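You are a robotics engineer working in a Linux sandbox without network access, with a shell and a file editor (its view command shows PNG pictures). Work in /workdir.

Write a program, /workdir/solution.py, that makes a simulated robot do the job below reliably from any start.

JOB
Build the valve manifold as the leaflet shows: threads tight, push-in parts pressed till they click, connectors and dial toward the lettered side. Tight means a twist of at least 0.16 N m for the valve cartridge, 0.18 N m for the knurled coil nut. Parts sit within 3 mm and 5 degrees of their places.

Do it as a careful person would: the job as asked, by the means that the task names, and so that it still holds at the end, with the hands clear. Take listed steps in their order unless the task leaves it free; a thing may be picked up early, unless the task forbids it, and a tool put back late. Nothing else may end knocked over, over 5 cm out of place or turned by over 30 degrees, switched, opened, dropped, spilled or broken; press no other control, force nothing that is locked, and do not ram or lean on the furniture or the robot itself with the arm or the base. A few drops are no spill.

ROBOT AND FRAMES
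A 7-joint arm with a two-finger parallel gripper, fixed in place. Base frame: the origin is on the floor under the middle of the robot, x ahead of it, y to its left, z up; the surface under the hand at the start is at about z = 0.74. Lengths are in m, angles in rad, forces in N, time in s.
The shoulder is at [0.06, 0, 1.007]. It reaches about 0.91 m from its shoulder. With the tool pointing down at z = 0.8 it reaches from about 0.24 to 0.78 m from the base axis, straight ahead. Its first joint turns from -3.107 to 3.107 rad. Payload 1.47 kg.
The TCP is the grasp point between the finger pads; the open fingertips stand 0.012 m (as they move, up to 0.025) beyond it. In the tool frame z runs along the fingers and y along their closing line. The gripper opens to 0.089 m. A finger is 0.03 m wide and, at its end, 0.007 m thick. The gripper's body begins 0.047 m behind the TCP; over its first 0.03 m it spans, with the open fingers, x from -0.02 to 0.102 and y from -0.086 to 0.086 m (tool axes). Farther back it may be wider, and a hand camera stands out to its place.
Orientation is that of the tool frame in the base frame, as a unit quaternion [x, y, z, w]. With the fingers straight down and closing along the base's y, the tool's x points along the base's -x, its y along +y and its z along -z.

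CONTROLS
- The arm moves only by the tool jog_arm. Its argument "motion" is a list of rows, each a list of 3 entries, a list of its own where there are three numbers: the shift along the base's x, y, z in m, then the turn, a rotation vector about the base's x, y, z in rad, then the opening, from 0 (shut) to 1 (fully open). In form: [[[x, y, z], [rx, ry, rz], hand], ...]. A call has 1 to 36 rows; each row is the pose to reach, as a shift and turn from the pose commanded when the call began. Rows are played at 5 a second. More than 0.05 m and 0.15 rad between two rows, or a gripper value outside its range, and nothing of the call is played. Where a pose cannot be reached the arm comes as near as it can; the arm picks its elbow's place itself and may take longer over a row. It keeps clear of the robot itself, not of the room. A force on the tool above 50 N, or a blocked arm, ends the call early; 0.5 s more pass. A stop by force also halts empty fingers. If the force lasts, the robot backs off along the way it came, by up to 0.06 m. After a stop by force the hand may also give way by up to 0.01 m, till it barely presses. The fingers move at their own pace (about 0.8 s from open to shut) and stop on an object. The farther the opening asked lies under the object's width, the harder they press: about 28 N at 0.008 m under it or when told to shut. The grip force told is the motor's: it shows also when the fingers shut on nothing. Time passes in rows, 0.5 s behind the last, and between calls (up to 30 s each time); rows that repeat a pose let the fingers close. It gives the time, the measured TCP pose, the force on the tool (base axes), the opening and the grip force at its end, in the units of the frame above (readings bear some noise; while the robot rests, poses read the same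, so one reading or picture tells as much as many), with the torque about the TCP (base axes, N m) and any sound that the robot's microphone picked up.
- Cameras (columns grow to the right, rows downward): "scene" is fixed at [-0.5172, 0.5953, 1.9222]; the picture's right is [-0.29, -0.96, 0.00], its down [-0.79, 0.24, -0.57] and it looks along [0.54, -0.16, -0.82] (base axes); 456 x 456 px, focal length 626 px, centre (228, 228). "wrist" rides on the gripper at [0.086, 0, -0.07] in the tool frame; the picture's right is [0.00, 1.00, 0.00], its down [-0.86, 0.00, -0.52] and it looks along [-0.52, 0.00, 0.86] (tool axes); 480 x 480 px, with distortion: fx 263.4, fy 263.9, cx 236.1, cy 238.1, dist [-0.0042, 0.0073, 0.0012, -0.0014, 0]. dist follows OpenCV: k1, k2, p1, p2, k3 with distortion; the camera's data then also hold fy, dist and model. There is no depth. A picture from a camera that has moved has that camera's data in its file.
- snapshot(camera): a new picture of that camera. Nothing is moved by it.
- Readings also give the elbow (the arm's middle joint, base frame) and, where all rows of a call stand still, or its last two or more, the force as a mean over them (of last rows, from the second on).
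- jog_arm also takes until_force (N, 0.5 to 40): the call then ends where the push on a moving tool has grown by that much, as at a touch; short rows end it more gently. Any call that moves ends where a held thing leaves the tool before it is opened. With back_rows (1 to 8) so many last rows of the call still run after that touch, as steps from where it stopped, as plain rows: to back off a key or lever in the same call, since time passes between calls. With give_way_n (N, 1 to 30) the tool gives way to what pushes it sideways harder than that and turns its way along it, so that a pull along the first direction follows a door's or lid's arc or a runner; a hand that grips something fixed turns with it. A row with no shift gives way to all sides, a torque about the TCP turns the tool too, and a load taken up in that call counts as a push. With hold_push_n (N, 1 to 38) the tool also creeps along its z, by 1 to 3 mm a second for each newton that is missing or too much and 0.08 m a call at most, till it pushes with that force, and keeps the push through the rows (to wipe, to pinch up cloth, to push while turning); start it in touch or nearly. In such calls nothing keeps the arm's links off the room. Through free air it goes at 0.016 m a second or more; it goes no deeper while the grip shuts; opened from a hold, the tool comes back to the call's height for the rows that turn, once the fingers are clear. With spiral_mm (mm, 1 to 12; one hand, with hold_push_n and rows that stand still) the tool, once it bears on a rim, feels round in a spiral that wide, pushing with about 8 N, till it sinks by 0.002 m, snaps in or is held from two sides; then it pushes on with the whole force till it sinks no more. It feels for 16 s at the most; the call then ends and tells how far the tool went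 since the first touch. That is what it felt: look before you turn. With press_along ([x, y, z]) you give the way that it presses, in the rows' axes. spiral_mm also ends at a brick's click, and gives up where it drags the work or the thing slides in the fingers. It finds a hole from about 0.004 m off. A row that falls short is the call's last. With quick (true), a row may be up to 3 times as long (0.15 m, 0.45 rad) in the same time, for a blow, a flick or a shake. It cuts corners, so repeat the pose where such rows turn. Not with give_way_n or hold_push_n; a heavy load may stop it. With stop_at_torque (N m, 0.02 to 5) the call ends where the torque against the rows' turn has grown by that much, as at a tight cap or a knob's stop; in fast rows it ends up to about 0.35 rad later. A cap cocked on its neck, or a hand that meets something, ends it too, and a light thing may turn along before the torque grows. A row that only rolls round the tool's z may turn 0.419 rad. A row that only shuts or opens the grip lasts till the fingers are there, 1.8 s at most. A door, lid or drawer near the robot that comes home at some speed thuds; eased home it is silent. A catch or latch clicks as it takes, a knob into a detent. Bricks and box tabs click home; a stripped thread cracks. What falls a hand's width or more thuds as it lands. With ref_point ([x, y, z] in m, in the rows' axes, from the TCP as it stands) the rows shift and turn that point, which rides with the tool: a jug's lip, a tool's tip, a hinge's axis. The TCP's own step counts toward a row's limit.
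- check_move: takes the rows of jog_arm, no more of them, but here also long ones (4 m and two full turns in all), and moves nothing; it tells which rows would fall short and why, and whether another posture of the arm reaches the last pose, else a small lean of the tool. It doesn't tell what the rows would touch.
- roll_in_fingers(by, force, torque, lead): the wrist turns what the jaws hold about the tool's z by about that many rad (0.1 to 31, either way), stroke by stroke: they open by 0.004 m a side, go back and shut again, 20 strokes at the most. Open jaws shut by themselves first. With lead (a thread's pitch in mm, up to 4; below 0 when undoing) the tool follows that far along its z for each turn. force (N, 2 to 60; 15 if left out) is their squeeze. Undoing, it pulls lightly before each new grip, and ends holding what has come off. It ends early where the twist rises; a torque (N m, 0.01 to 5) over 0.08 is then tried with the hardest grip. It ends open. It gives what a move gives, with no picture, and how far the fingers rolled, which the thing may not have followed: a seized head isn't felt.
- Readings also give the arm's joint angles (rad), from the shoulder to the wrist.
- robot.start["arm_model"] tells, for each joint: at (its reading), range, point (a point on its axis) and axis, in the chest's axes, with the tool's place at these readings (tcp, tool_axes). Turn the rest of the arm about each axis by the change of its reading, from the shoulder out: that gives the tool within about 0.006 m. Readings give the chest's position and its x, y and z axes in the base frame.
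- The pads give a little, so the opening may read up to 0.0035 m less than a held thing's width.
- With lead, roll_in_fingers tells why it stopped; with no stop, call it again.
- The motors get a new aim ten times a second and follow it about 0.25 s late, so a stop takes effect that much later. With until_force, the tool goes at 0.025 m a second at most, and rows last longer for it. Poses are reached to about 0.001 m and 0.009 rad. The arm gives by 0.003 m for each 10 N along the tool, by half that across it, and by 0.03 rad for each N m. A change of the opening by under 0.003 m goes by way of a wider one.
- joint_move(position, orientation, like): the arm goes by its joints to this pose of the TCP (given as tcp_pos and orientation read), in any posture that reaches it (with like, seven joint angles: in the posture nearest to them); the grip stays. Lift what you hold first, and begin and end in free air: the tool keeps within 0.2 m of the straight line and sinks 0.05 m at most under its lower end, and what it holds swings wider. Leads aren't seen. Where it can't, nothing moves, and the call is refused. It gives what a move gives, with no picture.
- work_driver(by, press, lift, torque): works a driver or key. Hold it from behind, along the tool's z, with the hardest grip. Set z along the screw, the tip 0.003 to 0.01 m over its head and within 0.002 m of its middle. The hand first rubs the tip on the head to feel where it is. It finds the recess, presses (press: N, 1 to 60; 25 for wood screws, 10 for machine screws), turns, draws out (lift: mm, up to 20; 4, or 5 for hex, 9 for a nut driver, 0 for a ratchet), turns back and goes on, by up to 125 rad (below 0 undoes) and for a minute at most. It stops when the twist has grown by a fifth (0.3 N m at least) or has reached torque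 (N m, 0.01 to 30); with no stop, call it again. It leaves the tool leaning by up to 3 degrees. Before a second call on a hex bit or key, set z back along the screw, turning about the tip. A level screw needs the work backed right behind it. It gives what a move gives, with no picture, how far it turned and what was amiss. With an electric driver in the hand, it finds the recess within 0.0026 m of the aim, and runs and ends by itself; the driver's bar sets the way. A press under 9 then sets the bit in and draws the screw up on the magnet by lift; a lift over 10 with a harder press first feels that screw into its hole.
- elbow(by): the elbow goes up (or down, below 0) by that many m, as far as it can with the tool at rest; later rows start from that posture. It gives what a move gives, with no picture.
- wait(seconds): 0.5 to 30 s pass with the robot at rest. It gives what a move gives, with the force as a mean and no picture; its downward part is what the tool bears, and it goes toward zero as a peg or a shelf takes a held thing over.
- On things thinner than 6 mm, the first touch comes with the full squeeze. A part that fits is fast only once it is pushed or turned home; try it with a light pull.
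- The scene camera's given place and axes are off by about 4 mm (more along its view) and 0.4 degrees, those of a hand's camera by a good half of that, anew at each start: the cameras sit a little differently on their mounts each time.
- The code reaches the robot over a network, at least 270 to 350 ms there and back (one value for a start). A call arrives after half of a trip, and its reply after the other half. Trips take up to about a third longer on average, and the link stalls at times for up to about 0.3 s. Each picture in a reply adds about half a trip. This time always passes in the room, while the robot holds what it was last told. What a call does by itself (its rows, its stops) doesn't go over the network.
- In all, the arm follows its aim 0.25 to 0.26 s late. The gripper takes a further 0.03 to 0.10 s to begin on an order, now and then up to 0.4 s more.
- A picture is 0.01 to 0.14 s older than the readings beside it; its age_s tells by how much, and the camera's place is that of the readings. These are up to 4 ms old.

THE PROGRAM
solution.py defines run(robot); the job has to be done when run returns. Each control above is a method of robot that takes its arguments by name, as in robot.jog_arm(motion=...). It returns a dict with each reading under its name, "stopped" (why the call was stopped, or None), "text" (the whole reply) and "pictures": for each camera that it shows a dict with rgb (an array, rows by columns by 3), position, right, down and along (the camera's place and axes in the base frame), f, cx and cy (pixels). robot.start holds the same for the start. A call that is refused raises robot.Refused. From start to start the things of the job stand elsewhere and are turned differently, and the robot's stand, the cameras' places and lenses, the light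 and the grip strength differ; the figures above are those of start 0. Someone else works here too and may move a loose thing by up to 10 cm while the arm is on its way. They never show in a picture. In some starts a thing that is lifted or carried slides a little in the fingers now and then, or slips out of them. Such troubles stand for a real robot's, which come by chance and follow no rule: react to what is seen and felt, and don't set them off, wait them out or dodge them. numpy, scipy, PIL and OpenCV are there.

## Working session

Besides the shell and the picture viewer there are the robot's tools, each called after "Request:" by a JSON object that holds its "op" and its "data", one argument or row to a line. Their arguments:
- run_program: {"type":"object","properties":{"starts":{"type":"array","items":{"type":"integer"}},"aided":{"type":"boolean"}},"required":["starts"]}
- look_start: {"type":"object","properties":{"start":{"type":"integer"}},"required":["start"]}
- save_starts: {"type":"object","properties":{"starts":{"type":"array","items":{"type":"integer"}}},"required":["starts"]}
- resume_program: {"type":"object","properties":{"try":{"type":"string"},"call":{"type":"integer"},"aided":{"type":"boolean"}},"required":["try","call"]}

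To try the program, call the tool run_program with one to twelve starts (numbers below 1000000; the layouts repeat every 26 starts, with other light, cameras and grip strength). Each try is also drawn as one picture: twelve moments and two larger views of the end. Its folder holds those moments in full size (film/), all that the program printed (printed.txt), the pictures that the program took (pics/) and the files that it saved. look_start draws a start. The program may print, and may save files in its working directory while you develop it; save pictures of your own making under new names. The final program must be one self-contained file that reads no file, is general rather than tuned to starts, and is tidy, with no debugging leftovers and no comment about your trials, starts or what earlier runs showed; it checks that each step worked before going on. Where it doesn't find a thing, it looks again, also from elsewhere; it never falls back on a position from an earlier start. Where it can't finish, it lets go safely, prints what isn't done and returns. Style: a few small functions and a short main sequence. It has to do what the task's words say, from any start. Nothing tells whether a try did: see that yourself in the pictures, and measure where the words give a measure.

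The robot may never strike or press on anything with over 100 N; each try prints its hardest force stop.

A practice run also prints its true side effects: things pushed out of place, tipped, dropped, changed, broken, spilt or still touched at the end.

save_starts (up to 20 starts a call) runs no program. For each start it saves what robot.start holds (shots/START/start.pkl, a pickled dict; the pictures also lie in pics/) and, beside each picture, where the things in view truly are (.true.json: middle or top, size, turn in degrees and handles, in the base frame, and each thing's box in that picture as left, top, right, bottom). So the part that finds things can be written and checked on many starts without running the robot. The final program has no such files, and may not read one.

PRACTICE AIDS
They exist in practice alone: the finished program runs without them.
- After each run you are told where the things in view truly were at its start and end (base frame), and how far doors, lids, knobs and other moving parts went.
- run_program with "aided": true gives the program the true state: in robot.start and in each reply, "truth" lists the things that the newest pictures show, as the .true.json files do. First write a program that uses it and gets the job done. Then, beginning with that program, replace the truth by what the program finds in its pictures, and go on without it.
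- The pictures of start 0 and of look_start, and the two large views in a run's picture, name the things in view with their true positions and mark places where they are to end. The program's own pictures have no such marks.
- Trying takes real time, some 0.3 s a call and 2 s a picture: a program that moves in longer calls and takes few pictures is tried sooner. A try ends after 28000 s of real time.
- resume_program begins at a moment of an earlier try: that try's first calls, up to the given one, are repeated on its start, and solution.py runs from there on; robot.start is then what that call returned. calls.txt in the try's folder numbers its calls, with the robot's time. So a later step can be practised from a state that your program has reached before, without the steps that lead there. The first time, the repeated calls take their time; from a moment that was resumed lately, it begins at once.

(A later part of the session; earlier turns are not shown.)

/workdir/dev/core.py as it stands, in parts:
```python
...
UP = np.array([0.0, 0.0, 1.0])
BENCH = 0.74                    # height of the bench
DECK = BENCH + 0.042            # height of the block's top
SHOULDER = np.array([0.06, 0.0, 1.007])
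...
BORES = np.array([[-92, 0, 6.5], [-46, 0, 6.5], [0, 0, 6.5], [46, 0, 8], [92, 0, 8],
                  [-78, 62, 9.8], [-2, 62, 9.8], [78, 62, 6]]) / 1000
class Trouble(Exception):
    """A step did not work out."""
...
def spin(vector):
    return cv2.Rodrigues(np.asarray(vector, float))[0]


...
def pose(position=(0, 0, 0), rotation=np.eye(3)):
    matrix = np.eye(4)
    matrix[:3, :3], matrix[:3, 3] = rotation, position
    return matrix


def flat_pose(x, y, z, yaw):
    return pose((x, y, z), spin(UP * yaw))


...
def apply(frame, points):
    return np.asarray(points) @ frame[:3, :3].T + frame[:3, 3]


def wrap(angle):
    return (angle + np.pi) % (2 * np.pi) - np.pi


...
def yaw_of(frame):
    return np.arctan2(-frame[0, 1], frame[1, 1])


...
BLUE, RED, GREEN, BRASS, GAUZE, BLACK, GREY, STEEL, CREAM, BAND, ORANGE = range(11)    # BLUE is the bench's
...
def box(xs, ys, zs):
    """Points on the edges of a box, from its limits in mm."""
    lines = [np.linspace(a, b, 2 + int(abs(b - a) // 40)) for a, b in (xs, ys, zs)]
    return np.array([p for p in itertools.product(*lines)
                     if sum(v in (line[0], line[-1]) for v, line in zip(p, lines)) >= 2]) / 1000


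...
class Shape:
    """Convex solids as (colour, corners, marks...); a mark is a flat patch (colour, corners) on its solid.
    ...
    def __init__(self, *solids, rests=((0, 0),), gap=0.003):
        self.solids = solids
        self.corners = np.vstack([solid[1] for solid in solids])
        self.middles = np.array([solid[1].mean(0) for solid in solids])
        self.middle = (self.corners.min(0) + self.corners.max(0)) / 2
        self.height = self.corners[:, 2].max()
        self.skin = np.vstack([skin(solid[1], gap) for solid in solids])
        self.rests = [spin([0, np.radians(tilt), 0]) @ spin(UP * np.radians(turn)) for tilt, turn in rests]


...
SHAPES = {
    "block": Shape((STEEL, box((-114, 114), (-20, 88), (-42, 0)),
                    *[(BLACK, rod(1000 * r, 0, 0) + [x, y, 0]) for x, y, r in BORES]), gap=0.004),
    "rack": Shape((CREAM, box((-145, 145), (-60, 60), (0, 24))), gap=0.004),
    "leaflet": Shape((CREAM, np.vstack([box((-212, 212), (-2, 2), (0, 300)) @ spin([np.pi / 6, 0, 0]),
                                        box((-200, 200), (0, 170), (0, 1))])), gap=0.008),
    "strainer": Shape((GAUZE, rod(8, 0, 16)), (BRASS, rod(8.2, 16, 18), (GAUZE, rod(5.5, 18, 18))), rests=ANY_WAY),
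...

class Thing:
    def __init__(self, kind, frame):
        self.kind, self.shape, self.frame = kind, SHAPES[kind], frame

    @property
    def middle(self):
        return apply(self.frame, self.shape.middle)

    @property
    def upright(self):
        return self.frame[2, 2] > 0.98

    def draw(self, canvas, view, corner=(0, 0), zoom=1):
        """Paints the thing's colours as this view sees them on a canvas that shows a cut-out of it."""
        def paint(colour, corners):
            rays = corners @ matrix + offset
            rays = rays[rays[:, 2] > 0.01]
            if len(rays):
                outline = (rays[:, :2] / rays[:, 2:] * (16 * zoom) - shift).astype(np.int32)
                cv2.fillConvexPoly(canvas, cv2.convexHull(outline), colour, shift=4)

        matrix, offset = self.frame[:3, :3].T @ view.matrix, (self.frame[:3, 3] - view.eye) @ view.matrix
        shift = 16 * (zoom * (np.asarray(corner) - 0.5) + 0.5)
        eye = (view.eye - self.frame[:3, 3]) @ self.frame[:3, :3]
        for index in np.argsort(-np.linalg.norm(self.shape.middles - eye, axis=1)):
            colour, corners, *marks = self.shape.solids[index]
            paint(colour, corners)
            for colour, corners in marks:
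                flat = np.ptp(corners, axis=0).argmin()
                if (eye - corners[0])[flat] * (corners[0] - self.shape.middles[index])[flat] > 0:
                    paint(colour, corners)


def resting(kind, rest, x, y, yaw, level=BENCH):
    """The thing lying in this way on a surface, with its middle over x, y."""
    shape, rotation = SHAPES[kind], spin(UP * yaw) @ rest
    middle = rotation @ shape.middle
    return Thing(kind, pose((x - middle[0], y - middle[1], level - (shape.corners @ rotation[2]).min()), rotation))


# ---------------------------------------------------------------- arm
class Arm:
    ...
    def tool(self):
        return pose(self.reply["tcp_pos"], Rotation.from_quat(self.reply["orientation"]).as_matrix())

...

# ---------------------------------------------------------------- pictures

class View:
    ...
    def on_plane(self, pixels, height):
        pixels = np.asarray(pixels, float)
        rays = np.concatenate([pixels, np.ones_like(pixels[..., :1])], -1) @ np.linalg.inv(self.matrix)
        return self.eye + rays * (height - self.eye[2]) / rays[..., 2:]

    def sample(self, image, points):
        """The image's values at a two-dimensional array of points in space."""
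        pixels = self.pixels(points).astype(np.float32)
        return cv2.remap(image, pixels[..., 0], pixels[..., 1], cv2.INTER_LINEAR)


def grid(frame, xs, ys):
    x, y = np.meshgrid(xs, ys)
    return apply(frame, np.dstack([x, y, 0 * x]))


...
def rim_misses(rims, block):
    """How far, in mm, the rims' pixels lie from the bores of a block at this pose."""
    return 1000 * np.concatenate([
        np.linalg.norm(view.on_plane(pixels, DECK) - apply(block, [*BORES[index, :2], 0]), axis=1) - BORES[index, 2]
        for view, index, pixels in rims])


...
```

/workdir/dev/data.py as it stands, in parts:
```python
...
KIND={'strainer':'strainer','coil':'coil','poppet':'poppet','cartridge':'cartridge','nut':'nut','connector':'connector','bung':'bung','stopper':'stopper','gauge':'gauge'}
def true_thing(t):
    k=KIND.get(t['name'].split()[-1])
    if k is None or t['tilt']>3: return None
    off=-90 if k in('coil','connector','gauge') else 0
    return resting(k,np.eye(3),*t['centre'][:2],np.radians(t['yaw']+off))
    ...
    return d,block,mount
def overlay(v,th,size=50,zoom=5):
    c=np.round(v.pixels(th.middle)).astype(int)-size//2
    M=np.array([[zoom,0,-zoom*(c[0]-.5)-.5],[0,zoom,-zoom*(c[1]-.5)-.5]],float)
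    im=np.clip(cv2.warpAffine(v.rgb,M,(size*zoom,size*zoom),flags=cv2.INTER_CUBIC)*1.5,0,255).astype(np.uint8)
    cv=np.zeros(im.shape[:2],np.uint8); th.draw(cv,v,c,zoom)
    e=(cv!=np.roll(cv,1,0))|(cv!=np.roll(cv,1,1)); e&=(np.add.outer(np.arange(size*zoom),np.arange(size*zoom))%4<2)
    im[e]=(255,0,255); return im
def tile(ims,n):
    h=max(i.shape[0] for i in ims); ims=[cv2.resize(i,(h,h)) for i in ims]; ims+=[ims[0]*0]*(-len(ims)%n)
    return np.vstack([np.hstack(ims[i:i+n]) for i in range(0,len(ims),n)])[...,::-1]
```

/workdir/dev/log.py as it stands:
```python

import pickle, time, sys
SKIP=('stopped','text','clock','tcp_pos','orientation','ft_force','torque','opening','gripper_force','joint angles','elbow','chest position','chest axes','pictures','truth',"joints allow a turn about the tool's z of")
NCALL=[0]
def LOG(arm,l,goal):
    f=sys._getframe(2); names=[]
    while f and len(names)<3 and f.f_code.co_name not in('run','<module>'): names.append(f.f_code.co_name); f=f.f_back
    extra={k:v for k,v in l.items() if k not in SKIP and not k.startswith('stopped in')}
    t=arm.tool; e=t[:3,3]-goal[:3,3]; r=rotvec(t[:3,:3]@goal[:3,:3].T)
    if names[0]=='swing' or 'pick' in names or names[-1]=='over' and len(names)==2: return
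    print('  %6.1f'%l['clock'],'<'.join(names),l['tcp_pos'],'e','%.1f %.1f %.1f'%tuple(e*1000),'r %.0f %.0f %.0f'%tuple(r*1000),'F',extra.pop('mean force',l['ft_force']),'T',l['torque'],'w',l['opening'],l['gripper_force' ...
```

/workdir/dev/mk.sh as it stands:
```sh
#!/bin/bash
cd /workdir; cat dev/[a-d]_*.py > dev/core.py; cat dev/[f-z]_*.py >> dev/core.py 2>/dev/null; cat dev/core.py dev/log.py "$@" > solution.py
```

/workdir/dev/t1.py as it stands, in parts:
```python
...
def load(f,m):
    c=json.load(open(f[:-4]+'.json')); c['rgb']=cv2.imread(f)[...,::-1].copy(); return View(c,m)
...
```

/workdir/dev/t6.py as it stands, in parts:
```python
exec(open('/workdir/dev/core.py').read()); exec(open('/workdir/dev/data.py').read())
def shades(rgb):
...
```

```bash
cd /workdir; python - <<'E'
s=open('dev/a_i_shapes.py').read()
a=s.index('class Thing:')
s=s[:a]+'''class Thing:
    def __init__(self, kind, frame):
        self.kind, self.shape, self.frame = kind, SHAPES[kind], frame
        self.middle = apply(frame, self.shape.middle)
        self.upright = frame[2, 2] > 0.98

    def skin(self):
        return apply(self.frame, self.shape.skin)

    def nudged(self, shift, turn=0.0):
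        """The thing shifted, and turned about the upright through its middle."""
        rotation = spin(UP * turn)
        return Thing(self.kind, pose(self.middle + shift - rotation @ self.middle, rotation) @ self.frame)

    def hides(self, point, eye):
        skin = self.skin()
        nearest = skin[np.linalg.norm(skin - point, axis=1).argmin()]
        return self.kind == "leaflet" or (nearest - point) @ (eye - nearest) > 0


def resting(kind, rest, x, y, yaw, level=BENCH):
    """The thing lying in this way on a surface, with its middle over x, y."""
    shape, rotation = SHAPES[kind], spin(UP * yaw) @ rest
    middle = rotation @ shape.middle
    return Thing(kind, pose((x - middle[0], y - middle[1], level - (shape.corners @ rotation[2]).min()), rotation))


def tip_reach(width):
    """How far the fingertips stand beyond the TCP at this opening."""
    return np.sqrt(0.055 ** 2 - (width / 2 - 0.009) ** 2) - 0.030


def hand_boxes(width, tip):
    """The fingers, their links, the gripper's body, the camera and the wrist as boxes (low, high) in the tool frame."""
    half = width / 2
    finger = np.array([[(-0.015, half, -0.047), (0.015, half + 0.008, tip)],
                       [(-0.015, half, -0.047), (0.015, half + 0.017, tip - 0.005)],
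                       [(-0.019, half, -0.047), (0.019, half + 0.036, tip - 0.043)]])
    other = finger.copy()
    other[..., 1] = -finger[:, ::-1, 1]
    side = max(0.068, half + 0.042)
    return np.vstack([finger, other, [[(-0.020, -side, -0.077), (0.030, side, -0.047)],
                                      [(-0.042, -0.068, -0.160), (0.042, 0.068, -0.077)],
                                      [(0.000, -0.030, -0.160), (0.104, 0.030, -0.047)],
                                      [(-0.060, -0.060, -0.310), (0.060, 0.060, -0.160)]]])


def box_corners(boxes):
    return np.array([list(itertools.product(*np.transpose(limits))) for limits in boxes])

'''
s=s.replace("        self.height = self.corners[:, 2].max()\n","        self.radius = np.linalg.norm(self.corners - self.middle, axis=1).max()\n")
open('dev/a_i_shapes.py','w').write(s)

s=open('dev/c_view.py').read()
s=s.replace("""    return 1000 * np.concatenate([
        np.linalg.norm(view.on_plane(pixels, DECK) - apply(block, [*BORES[index, :2], 0]), axis=1) - BORES[index, 2]
        for view, index, pixels in rims])""","""    misses = [np.linalg.norm(view.on_plane(pixels, DECK) - apply(block, [*BORES[index, :2], 0]), axis=1)
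              - BORES[index, 2] for view, index, pixels in rims]
    return 1000 * np.concatenate([miss - 0.8 * np.median(miss) for miss in misses])    # glare narrows a bore""")
open('dev/c_view.py','w').write(s)
E
cat > dev/d_sight.py <<'E'

# ---------------------------------------------------------------- finding things

# Each colour as a mixture of (share, three means, three spreads) of a pixel's
# log red/green, log blue/green and log green, taken relative to the bench around it.
COLOURS = {
    BLUE: [(0.87, 0.00, 0.00, 0.00, 0.021, 0.015, 0.09), (0.10, -0.01, 0.00, -0.41, 0.034, 0.022, 0.20),
           (0.03, -0.02, 0.01, -0.85, 0.050, 0.035, 0.30)],
    RED: [(0.64, 1.18, -0.24, -0.50, 0.110, 0.040, 0.18), (0.36, 0.98, -0.15, -0.72, 0.210, 0.060, 0.40)],
    GREEN: [(0.70, -0.40, -0.59, 0.18, 0.130, 0.110, 0.12), (0.30, -0.63, -0.51, -0.65, 0.180, 0.130, 0.35)],
    BRASS: [(0.42, 0.30, -0.65, 0.01, 0.050, 0.150, 0.42), (0.39, 0.44, -1.10, 0.14, 0.040, 0.170, 0.35),
            (0.19, 0.13, -0.41, -0.41, 0.060, 0.140, 0.20)],
    GAUZE: [(0.58, 0.25, -0.43, -0.91, 0.090, 0.160, 0.30), (0.42, 0.59, -1.24, -1.33, 0.100, 0.340, 0.37)],
    BLACK: [(0.60, 0.19, -0.16, -0.65, 0.032, 0.025, 0.28), (0.40, 0.07, -0.07, -1.25, 0.090, 0.080, 0.43)],
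    GREY: [(0.56, 0.19, -0.17, 0.18, 0.028, 0.021, 0.22), (0.26, 0.13, -0.13, -0.30, 0.035, 0.028, 0.25),
           (0.18, 0.04, -0.06, -0.70, 0.044, 0.033, 0.28)],
    STEEL: [(0.58, 0.19, -0.17, 0.30, 0.040, 0.030, 0.35), (0.24, 0.09, -0.10, -0.53, 0.057, 0.043, 0.46),
            (0.18, 0.00, -0.02, -0.41, 0.043, 0.028, 0.17)],
    CREAM: [(0.70, 0.24, -0.22, 0.69, 0.025, 0.018, 0.18), (0.30, 0.20, -0.19, 0.20, 0.040, 0.030, 0.35)],
    BAND: [(0.74, -0.26, 0.36, -0.81, 0.100, 0.085, 0.39), (0.26, -0.03, 0.08, -1.03, 0.100, 0.100, 0.42)],
    ORANGE: [(0.59, 0.29, -0.27, -0.35, 0.047, 0.049, 0.34), (0.41, 0.43, -0.44, -0.28, 0.061, 0.120, 0.29)],
}
FURNITURE = ("block", "rack", "leaflet")
PARTS = tuple(kind for kind in SHAPES if kind not in FURNITURE)


def colour_shades(rgb):
    """Log red/green, log blue/green and log green of each pixel, less those of the bench around it."""
    red, green, blue = np.log(np.maximum(cv2.GaussianBlur(rgb, (0, 0), 0.5), 0) + 8).transpose(2, 0, 1)
    shades = np.dstack([red - green, blue - green, green])
    bench = (shades[..., 0] < -0.2) & (shades[..., 1] > 0.03) & (shades[..., 2] > 3.7)
    if bench.mean() < 0.01:
        raise Trouble("the bench is not in sight")
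    bench &= (np.abs(shades - np.median(shades[bench], 0)) < (0.09, 0.06, 0.6)).all(2)
    sums = cv2.resize(np.dstack([shades, bench]) * bench[..., None], (60, 60), interpolation=cv2.INTER_AREA)
    sums = cv2.GaussianBlur(sums, (0, 0), 3) + 0.01 * sums.mean((0, 1))
    return shades - cv2.resize(sums[..., :3] / sums[..., 3:], shades.shape[1::-1])


def colour_evidence(shades):
    """How strongly each pixel speaks for each colour, from 0 to 100."""
    layers = []
    for mixture in map(np.float32, COLOURS.values()):
        density = sum(part[0] / part[4:].prod() * np.exp(np.square(shades - part[1:4]) @ (-0.5 / part[4:] ** 2))
                      for part in mixture)
        layers.append(np.minimum(20 * np.log1p(density), 100).astype(np.int8))
    return np.dstack(layers)


def draw(canvas, rays, label, corner=0, step=1):
    """Fills the outline of these rays, which are points times a view's matrix."""
    rays = rays[rays[:, 2] > 0.01]
    if len(rays):
        outline = ((rays[:, :2] / rays[:, 2:] - corner) * (16 / step)).astype(np.int32)
        cv2.fillConvexPoly(canvas, cv2.convexHull(outline), label, shift=4)


class Sight(View):
    """A view with the evidence for each colour, wherever the hand is not in the way."""

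    def __init__(self, reply, mount):
        super().__init__(reply["pictures"]["wrist"], mount)
        self.shades = colour_shades(self.rgb)
        self.evidence = colour_evidence(self.shades)
        hand = np.zeros(self.rgb.shape[:2], np.uint8)
        rays = (apply(tool_pose(reply), box_corners(hand_boxes(reply["opening"], tip_reach(reply["opening"]))))
                - self.eye) @ self.matrix
        for boxes in ([0], [1], [2], [3], [4], [5], [6]):
            draw(hand, rays[boxes].reshape(-1, 3), 1)
        self.evidence[cv2.dilate(hand, np.ones((9, 9))) > 0] = 0

    def keep_to(self, outline):
        """Forgets all that is not seen against the bench with this outline."""
        inside = np.zeros(self.rgb.shape[:2], np.uint8)
        draw(inside, (outline - self.eye) @ self.matrix, 1)
        self.evidence[inside == 0] = 0


def bench_outline(sights):
    """Points along the edge of the bench, as far as it lies near the robot."""
    span = np.arange(-1.1, 1.1, 0.005)
    points = grid(pose(SHOULDER * [1, 1, 0] + UP * BENCH), span, span)
    blue = np.any([sight.sample(sight.evidence[..., BLUE].astype(np.uint8), points) > 90 for sight in sights], axis=0)
    _, labels, stats, _ = cv2.connectedComponentsWithStats(cv2.erode(blue.astype(np.uint8), np.ones((3, 3))))
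    points = points[labels == 1 + stats[1:, cv2.CC_STAT_AREA].argmax()]
    corners = points[ConvexHull(points[:, :2]).vertices]
    return np.linspace(corners, np.roll(corners, -1, axis=0), 50, endpoint=False).transpose(1, 0, 2).reshape(-1, 3)


class Patch:
    """A cut-out of a sight around a point. It tells how well a thing would fit in there among the known others."""

    def __init__(self, sight, others, point=None, radius=None):
        self.sight, size = sight, np.array(sight.rgb.shape[1::-1])
        self.corner, end, self.step = 0 * size, size, 1
        if point is not None:
            pixels = sight.pixels(box_corners([(point - radius, point + radius)])[0])
            self.corner, end = np.clip([pixels.min(0), pixels.max(0)], 0, size).astype(int)
            self.step = 1 + (end - self.corner).max() // 170
        evidence = sight.evidence[self.corner[1]:end[1]:self.step, self.corner[0]:end[0]:self.step].copy()
        self.seen = evidence.any(2)
        self.index = len(COLOURS) * np.arange(self.seen.size).reshape(self.seen.shape)
        known = np.full(self.seen.shape, -1, np.int8)
        for other in others if self.seen.any() else ():
            labels = self.render(other)
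            if labels.any():
                known = np.where(labels, np.maximum(known, evidence.take(self.index + labels)), known)
                if point is not None and other.hides(point, sight.eye):
                    self.seen &= labels == 0
        self.covered = known >= 0
        self.gain = (evidence - np.where(self.covered, known, evidence[..., BLUE])[..., None]) * self.seen[..., None]
        self.gain[..., BLUE] = 0

    def render(self, thing):
        """The thing's colour at each pixel."""
        canvas, shape, rotation = np.zeros(self.seen.shape, np.uint8), thing.shape, thing.frame[:3, :3]
        eye = (self.sight.eye - thing.frame[:3, 3]) @ rotation
        matrix = rotation.T @ self.sight.matrix
        for index in np.argsort(-np.square(shape.middles - eye).sum(1)):
            colour, corners, *marks = shape.solids[index]
            draw(canvas, (corners - eye) @ matrix, colour, self.corner, self.step)
            for colour, corners in marks:
                flat = np.ptp(corners, axis=0).argmin()
                if (eye - corners[0])[flat] * (corners[0] - shape.middles[index])[flat] > 0:
                    draw(canvas, (corners - eye) @ matrix, colour, self.corner, self.step)
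        return canvas


def patches_at(sights, others, point, radius):
    return [patch for patch in (Patch(sight, others, point, radius) for sight in sights) if patch.seen.any()]


def score(thing, patches):
    return sum(patch.gain.take(patch.index + patch.render(thing)).sum() * patch.step ** 2 for patch in patches)


def quality(thing, patches):
    """The mean gain over the thing's pixels: above 30 or so where it is there, below 0 where it is not."""
    area = sum(np.count_nonzero(patch.render(thing) * patch.seen) * patch.step ** 2 for patch in patches)
    return score(thing, patches) / max(area, 40)


def settle(thing, patches, step, last_step):
    """Shifts and turns the thing to where the patches show it best; gives its score too."""
    best = score(thing, patches)
    while step >= last_step:
        before = best
        for move in np.vstack([np.eye(3), -np.eye(3)]) * step:
            trial = thing.nudged(move * [1, 1, 0], 1.5 * move[2] / thing.shape.radius)
            if (value := score(trial, patches)) > best:
                best, thing = value, trial
        step /= 1 if best > before else 2
    return best, thing


def identify(sight, pixel, sights, others, kinds, level=BENCH):
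    """The thing of one of these kinds that best explains what is seen around this pixel, if any does."""
    def first(pairs, count):
        return [thing for _, thing in sorted(pairs, key=lambda pair: -pair[0])[:count]]

    radius = max(SHAPES[kind].radius for kind in kinds)
    point = sight.on_plane(pixel, level + 0.015)
    patches = patches_at([sight], others, point, 1.3 * radius + 0.005)
    guesses = []
    for kind in kinds:
        for rest in SHAPES[kind].rests:
            place = sight.on_plane(pixel, min(resting(kind, rest, 0, 0, 0, level).middle[2], level + 0.025))
            turned = [resting(kind, rest, *place[:2], yaw, level) for yaw in np.arange(12) * np.pi / 6]
            guesses += [settle(thing, patches, thing.shape.radius / 4, thing.shape.radius / 17)
                        for thing in first([(score(thing, patches), thing) for thing in turned], 3)]
    patches = patches_at(sights, others, point, 1.3 * radius + 0.005)
    guesses = first([(score(thing, patches), thing) for thing in first(guesses, 40)], 12)
    guesses = [settle(thing, patches, thing.shape.radius / 8, 0.0008) for thing in guesses]
    thing = first([(value * (1 if thing.upright else 0.93), thing) for value, thing in guesses], 1)[0]
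    thing = settle(thing, patches, 0.0008, 0.0002)[1]
    return thing if quality(thing, patches) > 15 else None


def blobs(sight, known):
    """The spots on the bench that no known thing accounts for, as (area, pixel)."""
    patch = Patch(sight, known)
    pitch = (sight.eye[2] - BENCH) / sight.lens[0, 0]
    strange = (patch.gain.max(2) > 35) & (cv2.dilate(patch.covered.astype(np.uint8), np.ones((5, 5))) == 0)
    strange = cv2.morphologyEx(strange.astype(np.uint8), cv2.MORPH_CLOSE, np.ones((3, 3)))
    strange = cv2.morphologyEx(strange, cv2.MORPH_OPEN, np.ones((1 + round(0.004 / pitch),) * 2))
    _, _, stats, middles = cv2.connectedComponentsWithStats(strange)
    return [(area * pitch ** 2, pixel) for area, pixel in zip(stats[1:, cv2.CC_STAT_AREA], middles[1:])]


def discover(sights, known, kinds, wanted, least=6e-5):
    """The things of these kinds that account for the blobs at wanted places, from the largest blob down."""
    found, tried = [], []
    while len(tried) < 50:
        spots = [(area, sight, pixel, sight.on_plane(pixel, BENCH + 0.015))
                 for sight in sights for area, pixel in blobs(sight, known + found) if area > least]
        spots = [spot for spot in spots if wanted(spot[3]) and all(distance(spot[3], old) > 0.012 for old in tried)]
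        if not spots:
            break
        _, sight, pixel, point = max(spots, key=lambda spot: spot[0] / distance(spot[3], spot[1].eye) ** 2)
        tried.append(point)
        thing = identify(sight, pixel, sights, known + found, kinds)
        found += [thing] if thing else []
    return found

E
python - <<'E'
s=open('/workdir/dev/a_head.py').read()
s=s.replace('''def wrap(angle):''','''def distance(a, b):
    return np.linalg.norm(np.subtract(a, b), axis=-1)


def tool_pose(reply):
    return pose(reply["tcp_pos"], Rotation.from_quat(reply["orientation"]).as_matrix())


def wrap(angle):''')
open('/workdir/dev/a_head.py','w').write(s)
s=open('/workdir/dev/b_arm.py').read()
s=s.replace('return pose(self.reply["tcp_pos"], Rotation.from_quat(self.reply["orientation"]).as_matrix())','return tool_pose(self.reply)')
open('/workdir/dev/b_arm.py','w').write(s)
s=open('/workdir/dev/data.py').read()
a=s.index('def overlay'); b=s.index('def tile')
s=s[:a]+'''def outline_img(s,things,gain=1.3,mask=True):
    im=np.clip(s.rgb*gain,0,255).astype(np.uint8); p=Patch(s,[])
    if mask: im[~s.evidence.any(2)]//=2
    for t in things:
        c=p.render(t); im[(c!=np.roll(c,1,0))|(c!=np.roll(c,1,1))]=(255,0,255)
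    return im
'''+s[b:]
open('/workdir/dev/data.py','w').write(s)
E
dev/mk.sh; cat > dev/t8.py <<'E'
exec(open('/workdir/dev/core.py').read()); exec(open('/workdir/dev/data.py').read())
import sys,time
sets=pickle.load(open('tmp/sets.pkl','rb')); rows=[]
for k in map(int,sys.argv[1:]):
    f,d,block,mount=sets[k]; t0=time.time()
    S=[Sight(r,mount) for tag,r,a in d['views'] if tag=='survey']
    o=bench_outline(S)
    for s in S: s.keep_to(o)
    W=[Thing('block',block)]; t1=time.time()
    W+=discover(S,W,('rack','leaflet'),lambda p:distance(p[:2],SHOULDER[:2])<1,.006); t2=time.time()
    print(f,[(t.kind,apply(np.linalg.inv(block),t.frame[:3,3]).round(3),round(np.degrees(yaw_of(t.frame)-yaw_of(block)))) for t in W[1:]],t1-t0,t2-t1)
    rows.append(np.hstack([outline_img(s,W)[:440] for s in S[:4]]))
cv2.imwrite('tmp/a.png',np.vstack(rows)[...,::-1])
E
python dev/t8.py 0 3 9
```

```text
Traceback (most recent call last):
  File "/workdir/dev/t8.py", line 6, in <module>
    S=[Sight(r,mount) for tag,r,a in d['views'] if tag=='survey']
       ~~~~~^^^^^^^^^
  File "<string>", line 459, in __init__
  File "<string>", line 58, in tool_pose
KeyError: 'tcp_pos'
```

View /workdir/tmp/a.png

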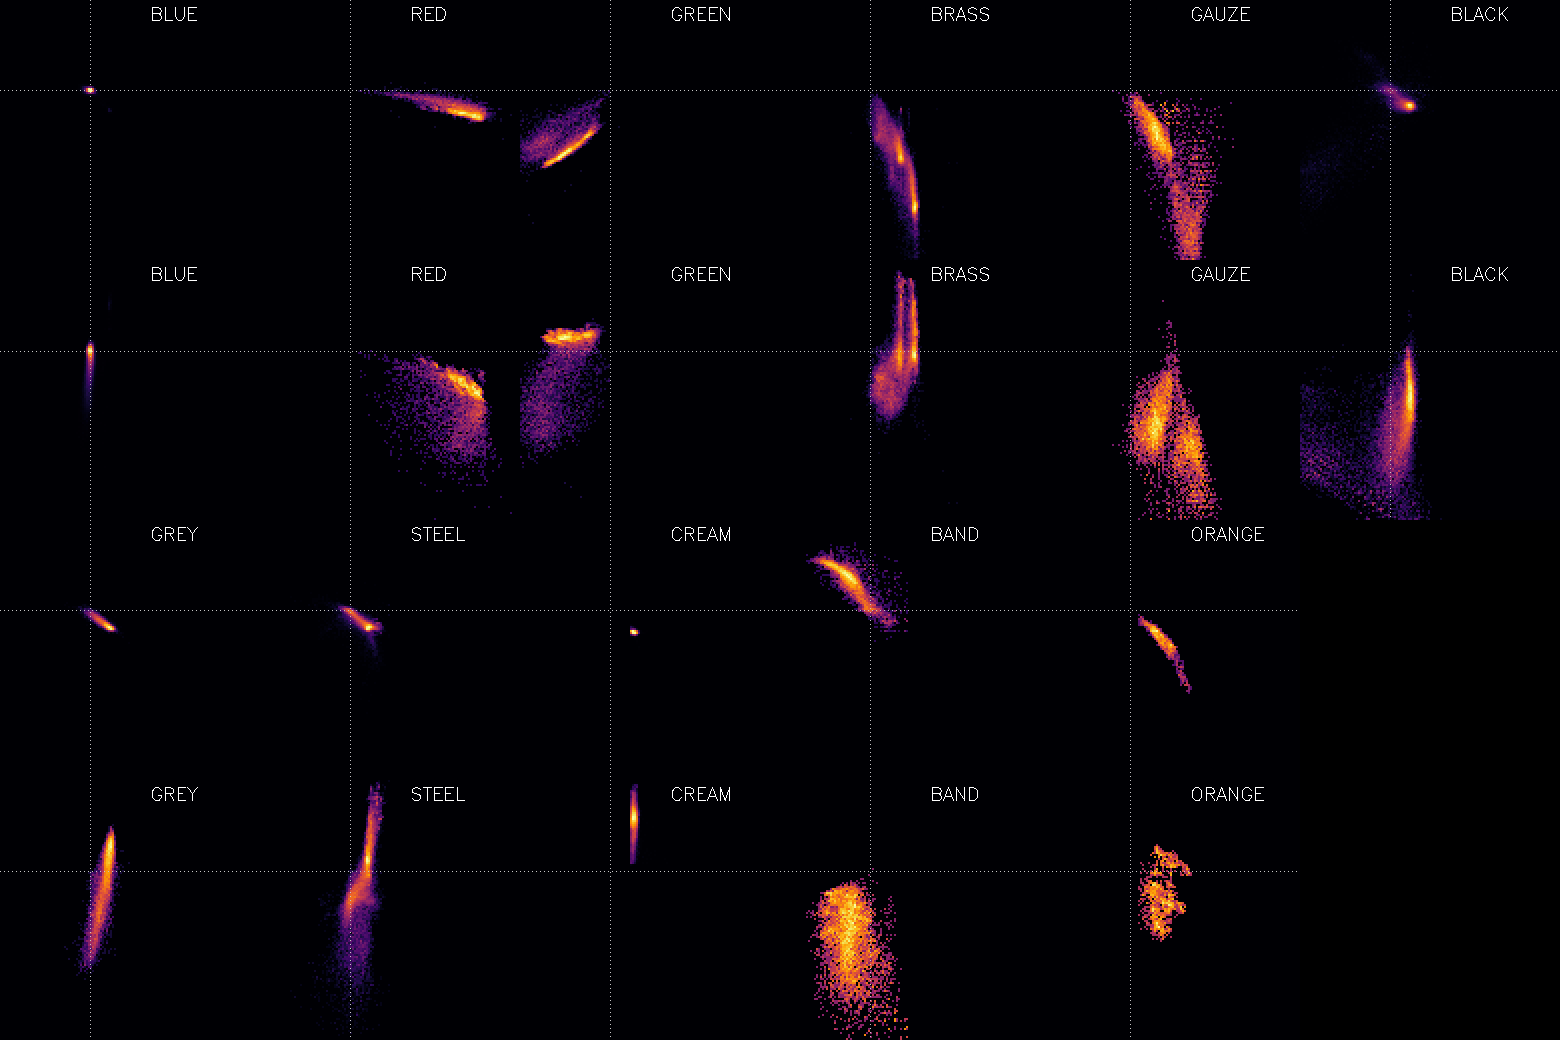

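```bash
cd /workdir; python - <<'E'
s=open('dev/d_sight.py').read()
s=s.replace('''    def __init__(self, reply, mount):
        super().__init__(reply["pictures"]["wrist"], mount)''','''    def __init__(self, picture, reply, mount):
        super().__init__(picture, mount)''')
open('dev/d_sight.py','w').write(s)
E
sed -i "s/Sight(r,mount)/Sight(r['pictures']['wrist'],a,mount)/" dev/t8.py; dev/mk.sh; python dev/t8.py 0 3 9
```

```text
/workdir/runs/008_start1/data.pkl [('rack', array([-0.312,  0.004, -0.042]), 180), ('leaflet', array([-0.09 ,  0.248, -0.041]), -3)] 0.876814603805542 1.7538208961486816
/workdir/runs/008_start15/data.pkl [('rack', array([-0.308,  0.004, -0.042]), 180), ('leaflet', array([-0.062,  0.248, -0.041]), 10)] 0.8444442749023438 1.4060766696929932
/workdir/runs/008_start4/data.pkl [('rack', array([-0.306,  0.004, -0.042]), 180), ('leaflet', array([-0.052,  0.273, -0.041]), 3)] 0.8338940143585205 1.5280966758728027
```

View /workdir/tmp/a.png

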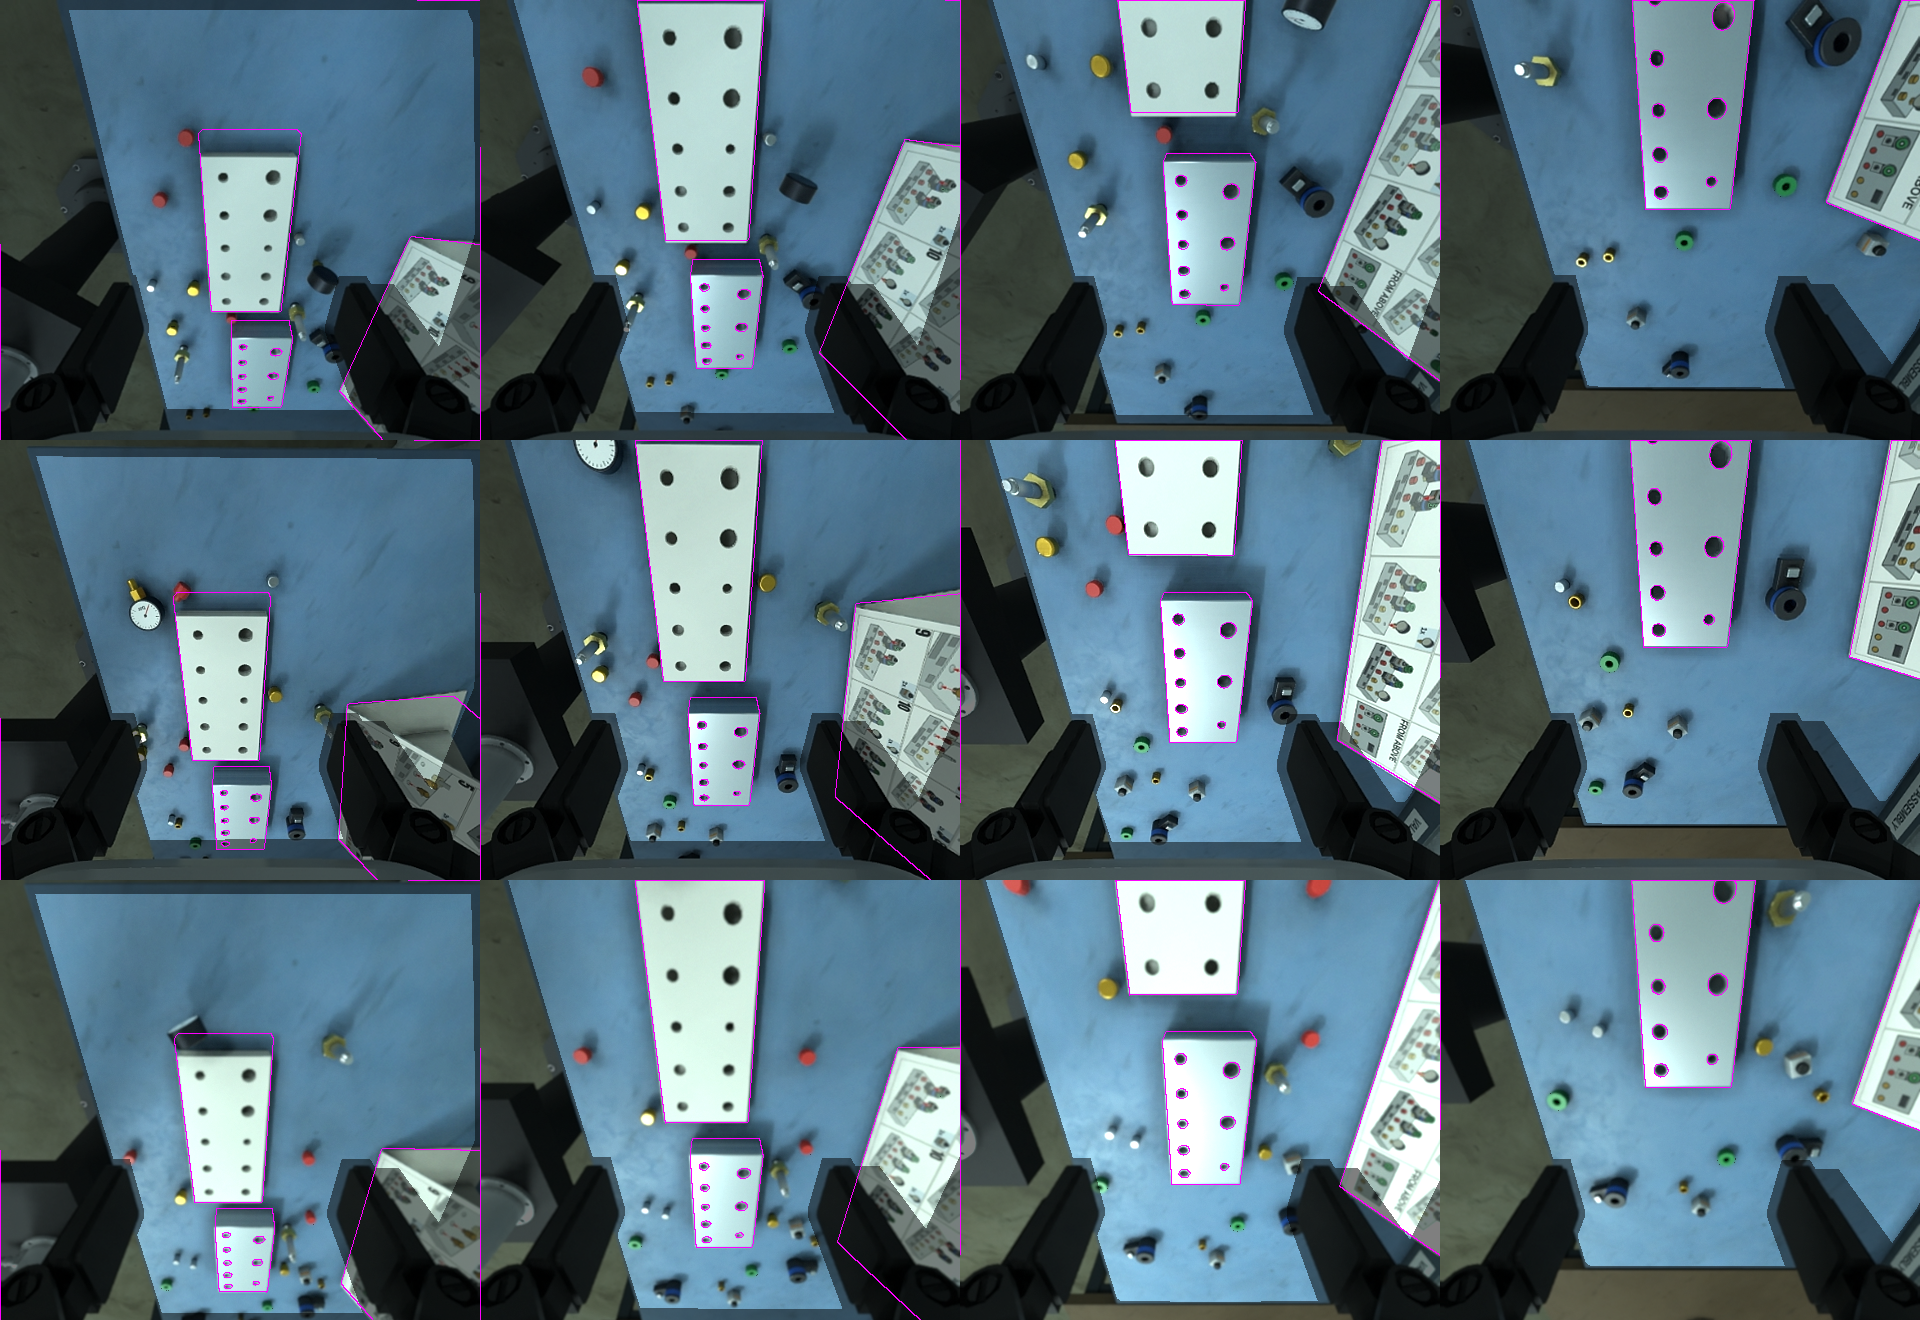

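```bash
cd /workdir; cat > dev/t9.py <<'E'
exec(open('/workdir/dev/core.py').read()); exec(open('/workdir/dev/data.py').read())
sets=pickle.load(open('tmp/sets.pkl','rb'))
for k in (0,3,5,9):
    f,d,block,mount=sets[k]
    S=[Sight(r['pictures']['wrist'],a,mount) for tag,r,a in d['views'] if tag in('survey','cal','first')]
    o=bench_outline(S)
    for s in S: s.keep_to(o)
    W=[Thing('block',block)]
    F=discover(S,W,('rack','leaflet'),lambda p:distance(p[:2],SHOULDER[:2])<1,.006)
    for th in F:
        P=[Patch(s,W) for s in S]
        def mk(p):
            if th.kind=='rack': return Shape((CREAM,box((-p[0],p[0]),(-p[1],p[1]),(0,p[2]))),gap=1)
            return Shape((CREAM,np.vstack([box((-p[0],p[0]),(-2,2),(0,300))@spin([np.radians(p[1]),0,0]),box((-p[0],p[0]),(0,p[2]),(0,1))])),gap=1)
        def sc(v):
            SHAPES['t']=mk(v[:3]); return score(Thing('t',th.frame@flat_pose(v[3]/1e3,v[4]/1e3,0,v[5]/300)),P)
        v=np.array([135,58,24,0,0,0.] if th.kind=='rack' else [212,30,170,0,0,0.]); b=sc(v); st=4
        while st>.4:
            b0=b
            for m in np.vstack([np.eye(6),-np.eye(6),[[1,0,0,1,0,0],[1,0,0,-1,0,0],[-1,0,0,1,0,0],[-1,0,0,-1,0,0]]])*st:
                x=sc(v+m)
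                if x>b: b,v=x,v+m
            if b==b0: st/=2
        print(k,th.kind,v)
E
python dev/t9.py
```

```text
0 rack [133.5  60.5  24.  -11.5   0.   -1.5]
0 leaflet [210.   26.  164.    0.   -1.5   0. ]
3 rack [134.   60.   23.5 -13.5   0.   -1. ]
3 leaflet [211.   29.5 184.    3.   -1.    1. ]
5 rack [133.5  60.   24.5 -10.5   0.5   1. ]
5 leaflet [211.  33. 175.   1.  -2.   0.]
9 rack [134.5  61.   24.5 -12.5   0.    0.5]
9 leaflet [211.   28.  173.    0.   -0.5   0.5]
```

```bash
cd /workdir; python - <<'E'
s=open('dev/a_i_shapes.py').read()
s=s.replace("box((-145, 145), (-60, 60), (0, 24))","box((-134, 134), (-60, 60), (0, 24))")
s=s.replace("""np.vstack([box((-212, 212), (-2, 2), (0, 300)) @ spin([np.pi / 6, 0, 0]),
                                        box((-200, 200), (0, 170), (0, 1))])""","""np.vstack([box((-212, 212), (-2, 2), (0, 302)) @ spin([0.47, 0, 0]),
                                        box((-212, 212), (0, 180), (0, 1))])""")
open('dev/a_i_shapes.py','w').write(s)
open('dev/data.py','a').write('''
def all_truth(d):
    T=[]
    for tr in [d['start']['truth']]+[r['truth'] for _,r,_ in d['views']]:
        for t in tr:
            if t['name'].split()[-1] in KIND and all(distance(t['centre'],u['centre'])>.005 for u in T): T.append(t)
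    return T
def compare(F,T,quals=None):
    left=list(F); errs=[]; msg=[]
    for t in T:
        k=t['name'].split()[-1]; c=[f for f in left if distance(f.middle[:2],t['centre'][:2])<.012]
        if not c: msg.append(f"MISS {k} {t['centre']}"); continue
        f=min(c,key=lambda f:distance(f.middle,t['centre'])); left.remove(f); tilt=np.degrees(np.arccos(np.clip(f.frame[2,2],-1,1)))
        if f.kind!=k or abs(tilt-t['tilt'])>10: msg.append(f"WRONG {k}/{t['tilt']} as {f.kind}/{tilt:.0f}"); continue
        errs.append(1000*distance(f.middle[:2],t['centre'][:2])); th=true_thing(t)
        if th and k in('coil','connector','gauge','cartridge'):
            m=dict(coil=360,gauge=360,connector=180,cartridge=60)[k]; e=(np.degrees(yaw_of(f.frame)-yaw_of(th.frame))+m/2)%m-m/2
            if abs(e)>(4 if m>60 else 10): msg.append(f'yaw {k} {e:.0f}')
        if errs[-1]>2: msg.append(f'off {k} {errs[-1]:.1f}')
    msg+=[f'EXTRA {f.kind} {f.middle.round(3)} up={f.upright}' for f in left]
    return f'n={len(F)}/{len(T)} err {np.mean(errs):.1f} max {np.max(errs):.1f} '+'; '.join(msg)
''')
E
dev/mk.sh; cat > dev/t8.py <<'E'
exec(open('/workdir/dev/core.py').read()); exec(open('/workdir/dev/data.py').read())
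import sys,time
cv2.setNumThreads(1)
sets=pickle.load(open('tmp/sets.pkl','rb')); rows=[]
for k in map(int,sys.argv[1:]):
    f,d,block,mount=sets[k]; t0=time.time()
    S=[Sight(r['pictures']['wrist'],a,mount) for tag,r,a in d['views'] if tag=='survey']
    o=bench_outline(S)
    for s in S: s.keep_to(o)
    W=[Thing('block',block)]; t1=time.time()
    W+=discover(S,W,('rack','leaflet'),lambda p:distance(p[:2],SHOULDER[:2])<1,.006); t2=time.time()
    F=discover(S,W,PARTS,lambda p:distance(p[:2],SHOULDER[:2])<.9)
    print(k,f[-16:-9],'%.0fs'%(time.time()-t2),compare(F,all_truth(d)),flush=True)
    print('     ',' '.join('%s%s %.0f'%(t.kind[:4],'' if t.upright else '~',quality(t,patches_at(S,W+[u for u in F if u is not t],t.middle,.05))) for t in sorted(F,key=lambda t:t.kind)))
E
export OMP_NUM_THREADS=1 OPENBLAS_NUM_THREADS=1; python dev/t8.py 0 1 2 3 4 5 > tmp/o1 & python dev/t8.py 6 7 8 9 10 11 > tmp/o2; wait; cat tmp/o1 tmp/o2
```

```text
0 _start1 67s n=22/16 err 1.3 max 3.4 off coil 3.4; yaw coil 7; off coil 2.2; yaw connector -5; EXTRA cartridge [0.289 0.491 0.751] up=False; EXTRA gauge [0.31  0.64  0.773] up=True; EXTRA stopper [0.061 0.555 0.752] up=True; EXTRA poppet [0.326 0.532 0.747] up=False; EXTRA poppet [0.253 0.46  0.751] up=True; EXTRA gauge [0.302 0.527 0.75 ] up=False
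      bung 70 bung 54 cart~ 41 cart 59 cart 76 coil 68 coil 59 conn 78 conn 80 gaug 58 gaug~ -20 nut 59 nut 63 popp~ 12 popp 95 popp 92 popp 47 stop 71 stop 75 stop 69 stra 43 stra 42
1 start11 52s n=18/16 err 2.0 max 4.0 WRONG coil/0 as coil/180; off strainer 3.0; off coil 2.2; off poppet 4.0; off poppet 3.6; off nut 2.0; off cartridge 2.2; off bung 2.2; off bung 2.0; EXTRA gauge [0.176 0.333 0.773] up=True; EXTRA stopper [0.091 0.396 0.752] up=True
      bung 68 bung 68 cart 68 cart 70 coil 71 coil~ 54 conn 85 conn 81 gaug 49 nut 65 nut 57 popp 38 popp 40 stop 62 stop~ 78 stop 79 stra 50 stra 66
2 start13 32s n=18/16 err 1.7 max 4.0 yaw coil 5; off coil 4.0; off strainer 2.0; off coil 2.3; off connector 2.1; WRONG stopper/90 as stopper/0; EXTRA gauge [0.462 0.557 0.773] up=True; EXTRA stopper [0.414 0.504 0.752] up=True
      bung 63 bung 70 cart 69 cart 69 coil 65 coil 62 conn 76 conn 81 gaug 50 nut 66 nut 60 popp 63 popp 39 stop 70 stop 68 stop 85 stra 47 stra 48
3 start15 60s n=19/16 err 1.5 max 2.7 off coil 2.4; off coil 2.6; off poppet 2.7; EXTRA connector [0.351 0.459 0.753] up=False; EXTRA stopper [0.405 0.486 0.752] up=True; EXTRA gauge [0.352 0.47  0.75 ] up=False
      bung 62 bung 76 cart 64 cart 72 coil 61 coil 60 conn 78 conn~ -9 conn 83 gaug~ 21 nut 58 nut 38 popp 77 popp 43 stop 81 stop 54 stop 51 stra 46 stra 48
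4 start17 51s n=19/16 err 1.2 max 2.4 off coil 2.4; EXTRA gauge [0.258 0.395 0.773] up=True; EXTRA stopper [0.275 0.646 0.752] up=True; EXTRA connector [0.416 0.486 0.758] up=True
      bung~ 54 bung 69 cart 77 cart 69 coil 66 coil 55 conn 71 conn 67 conn -10 gaug 49 nut 48 nut 45 popp 64 popp 42 stop 74 stop 52 stop 74 stra 42 stra 45
5 start18 48s n=18/16 err 1.1 max 2.9 off coil 2.9; off cartridge 2.8; EXTRA gauge [0.552 0.532 0.773] up=True; EXTRA stopper [0.364 0.461 0.752] up=True
      bung 71 bung 61 cart~ 63 cart 75 coil 69 coil 65 conn 84 conn 81 gaug 47 nut 57 nut 58 popp 42 popp 67 stop 81 stop 73 stop 62 stra 49 stra 48
6 _start2 58s n=18/16 err 1.2 max 2.6 off coil 2.4; off poppet 2.6; EXTRA gauge [0.552 0.432 0.773] up=True; EXTRA stopper [0.364 0.504 0.752] up=True
      bung 60 bung 66 cart~ 69 cart 55 coil 67 coil 65 conn 78 conn 81 gaug 55 nut 59 nut 63 popp 72 popp 51 stop 75 stop 69 stop 53 stra 46 stra 48
7 start21 52s n=18/17 err 1.4 max 3.4 off strainer 2.2; off poppet 2.1; off poppet 3.4; EXTRA gauge [0.221 0.592 0.773] up=True
      bung 64 bung 55 cart 71 cart 62 coil 71 coil 62 conn 69 conn 71 gaug 65 nut 57 nut 63 popp 47 popp 38 stop 70 stop 72 stop 76 stra 43 stra 45
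8 start24 30s n=18/16 err 1.9 max 3.8 off strainer 2.4; yaw coil -4; off coil 3.8; yaw connector -4; off nut 2.3; EXTRA gauge [0.184 0.643 0.75 ] up=False; EXTRA stopper [0.229 0.525 0.752] up=True
      bung 55 bung 62 cart 72 cart 67 coil 60 coil 57 conn 73 conn 75 gaug~ 66 nut 56 nut 56 popp 48 popp 49 stop 75 stop 79 stop 82 stra 43 stra 42
9 _start4 56s n=18/16 err 1.5 max 4.4 off coil 2.5; off coil 2.0; off poppet 4.4; yaw cartridge 18; EXTRA gauge [0.417 0.491 0.773] up=True; EXTRA stopper [0.613 0.139 0.752] up=True
      bung 66 bung 62 cart 74 cart 72 coil 62 coil 58 conn 88 conn 79 gaug 53 nut 52 nut 48 popp 44 popp 44 stop 76 stop 63 stop 64 stra 44 stra 39
10 _start7 61s n=22/16 err 1.2 max 2.2 off coil 2.1; off coil 2.2; EXTRA gauge [0.083 0.65  0.773] up=True; EXTRA stopper [0.481 0.471 0.752] up=True; EXTRA poppet [0.361 0.481 0.747] up=False; EXTRA cartridge [0.303 0.439 0.751] up=False; EXTRA poppet [0.346 0.468 0.751] up=True; EXTRA connector [0.453 0.447 0.753] up=False
      bung 66 bung 71 cart 74 cart 63 cart~ -26 coil 63 coil 63 conn 80 conn 78 conn~ -9 gaug 36 nut 62 nut 58 popp 52 popp~ 24 popp 59 popp 30 stop 74 stop 82 stop 72 stra 51 stra 47
11 _start9 48s n=18/17 err 0.8 max 1.3 yaw coil -8; WRONG stopper/90 as stopper/0; EXTRA gauge [0.048 0.454 0.773] up=True
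      bung 77 bung 56 cart 69 cart 75 coil 68 coil 57 conn 76 conn 76 gaug 61 nut 55 nut 59 popp 57 popp 53 stop 78 stop 78 stop 80 stra 51 stra 48
```

```bash
cd /workdir; cat > dev/t10.py <<'E'
exec(open('/workdir/dev/core.py').read()); exec(open('/workdir/dev/data.py').read())
import sys,time
sets=pickle.load(open('tmp/sets.pkl','rb')); rows=[]
for k in (0,10):
    f,d,block,mount=sets[k]; t0=time.time()
    S=[Sight(r['pictures']['wrist'],a,mount) for tag,r,a in d['views'] if tag=='survey']
    o=bench_outline(S)
    for s in S: s.keep_to(o)
    W=[Thing('block',block)]; t1=time.time()
    W+=discover(S,W,('rack','leaflet'),lambda p:distance(p[:2],SHOULDER[:2])<1,.006); t2=time.time()
    print([(t.kind,t.middle.round(3)) for t in W])
    rows.append(np.hstack([outline_img(s,W)[:300] for s in S[:4]]))
    rows.append(np.hstack([np.dstack([np.clip(p.gain.max(2).astype(int)*3,0,255),p.covered*80,p.covered*80]).astype(np.uint8)[:300] for p in (Patch(s,W) for s in S[:4])]))
cv2.imwrite('tmp/a.png',np.vstack(rows)[...,::-1])
E
python dev/t10.py
```

```text
[('block', array([0.428, 0.4  , 0.761])), ('rack', array([0.188, 0.598, 0.752])), ('leaflet', array([0.582, 0.675, 0.876]))]
[('block', array([0.462, 0.364, 0.761])), ('rack', array([0.229, 0.556, 0.752])), ('leaflet', array([0.686, 0.614, 0.876]))]
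```

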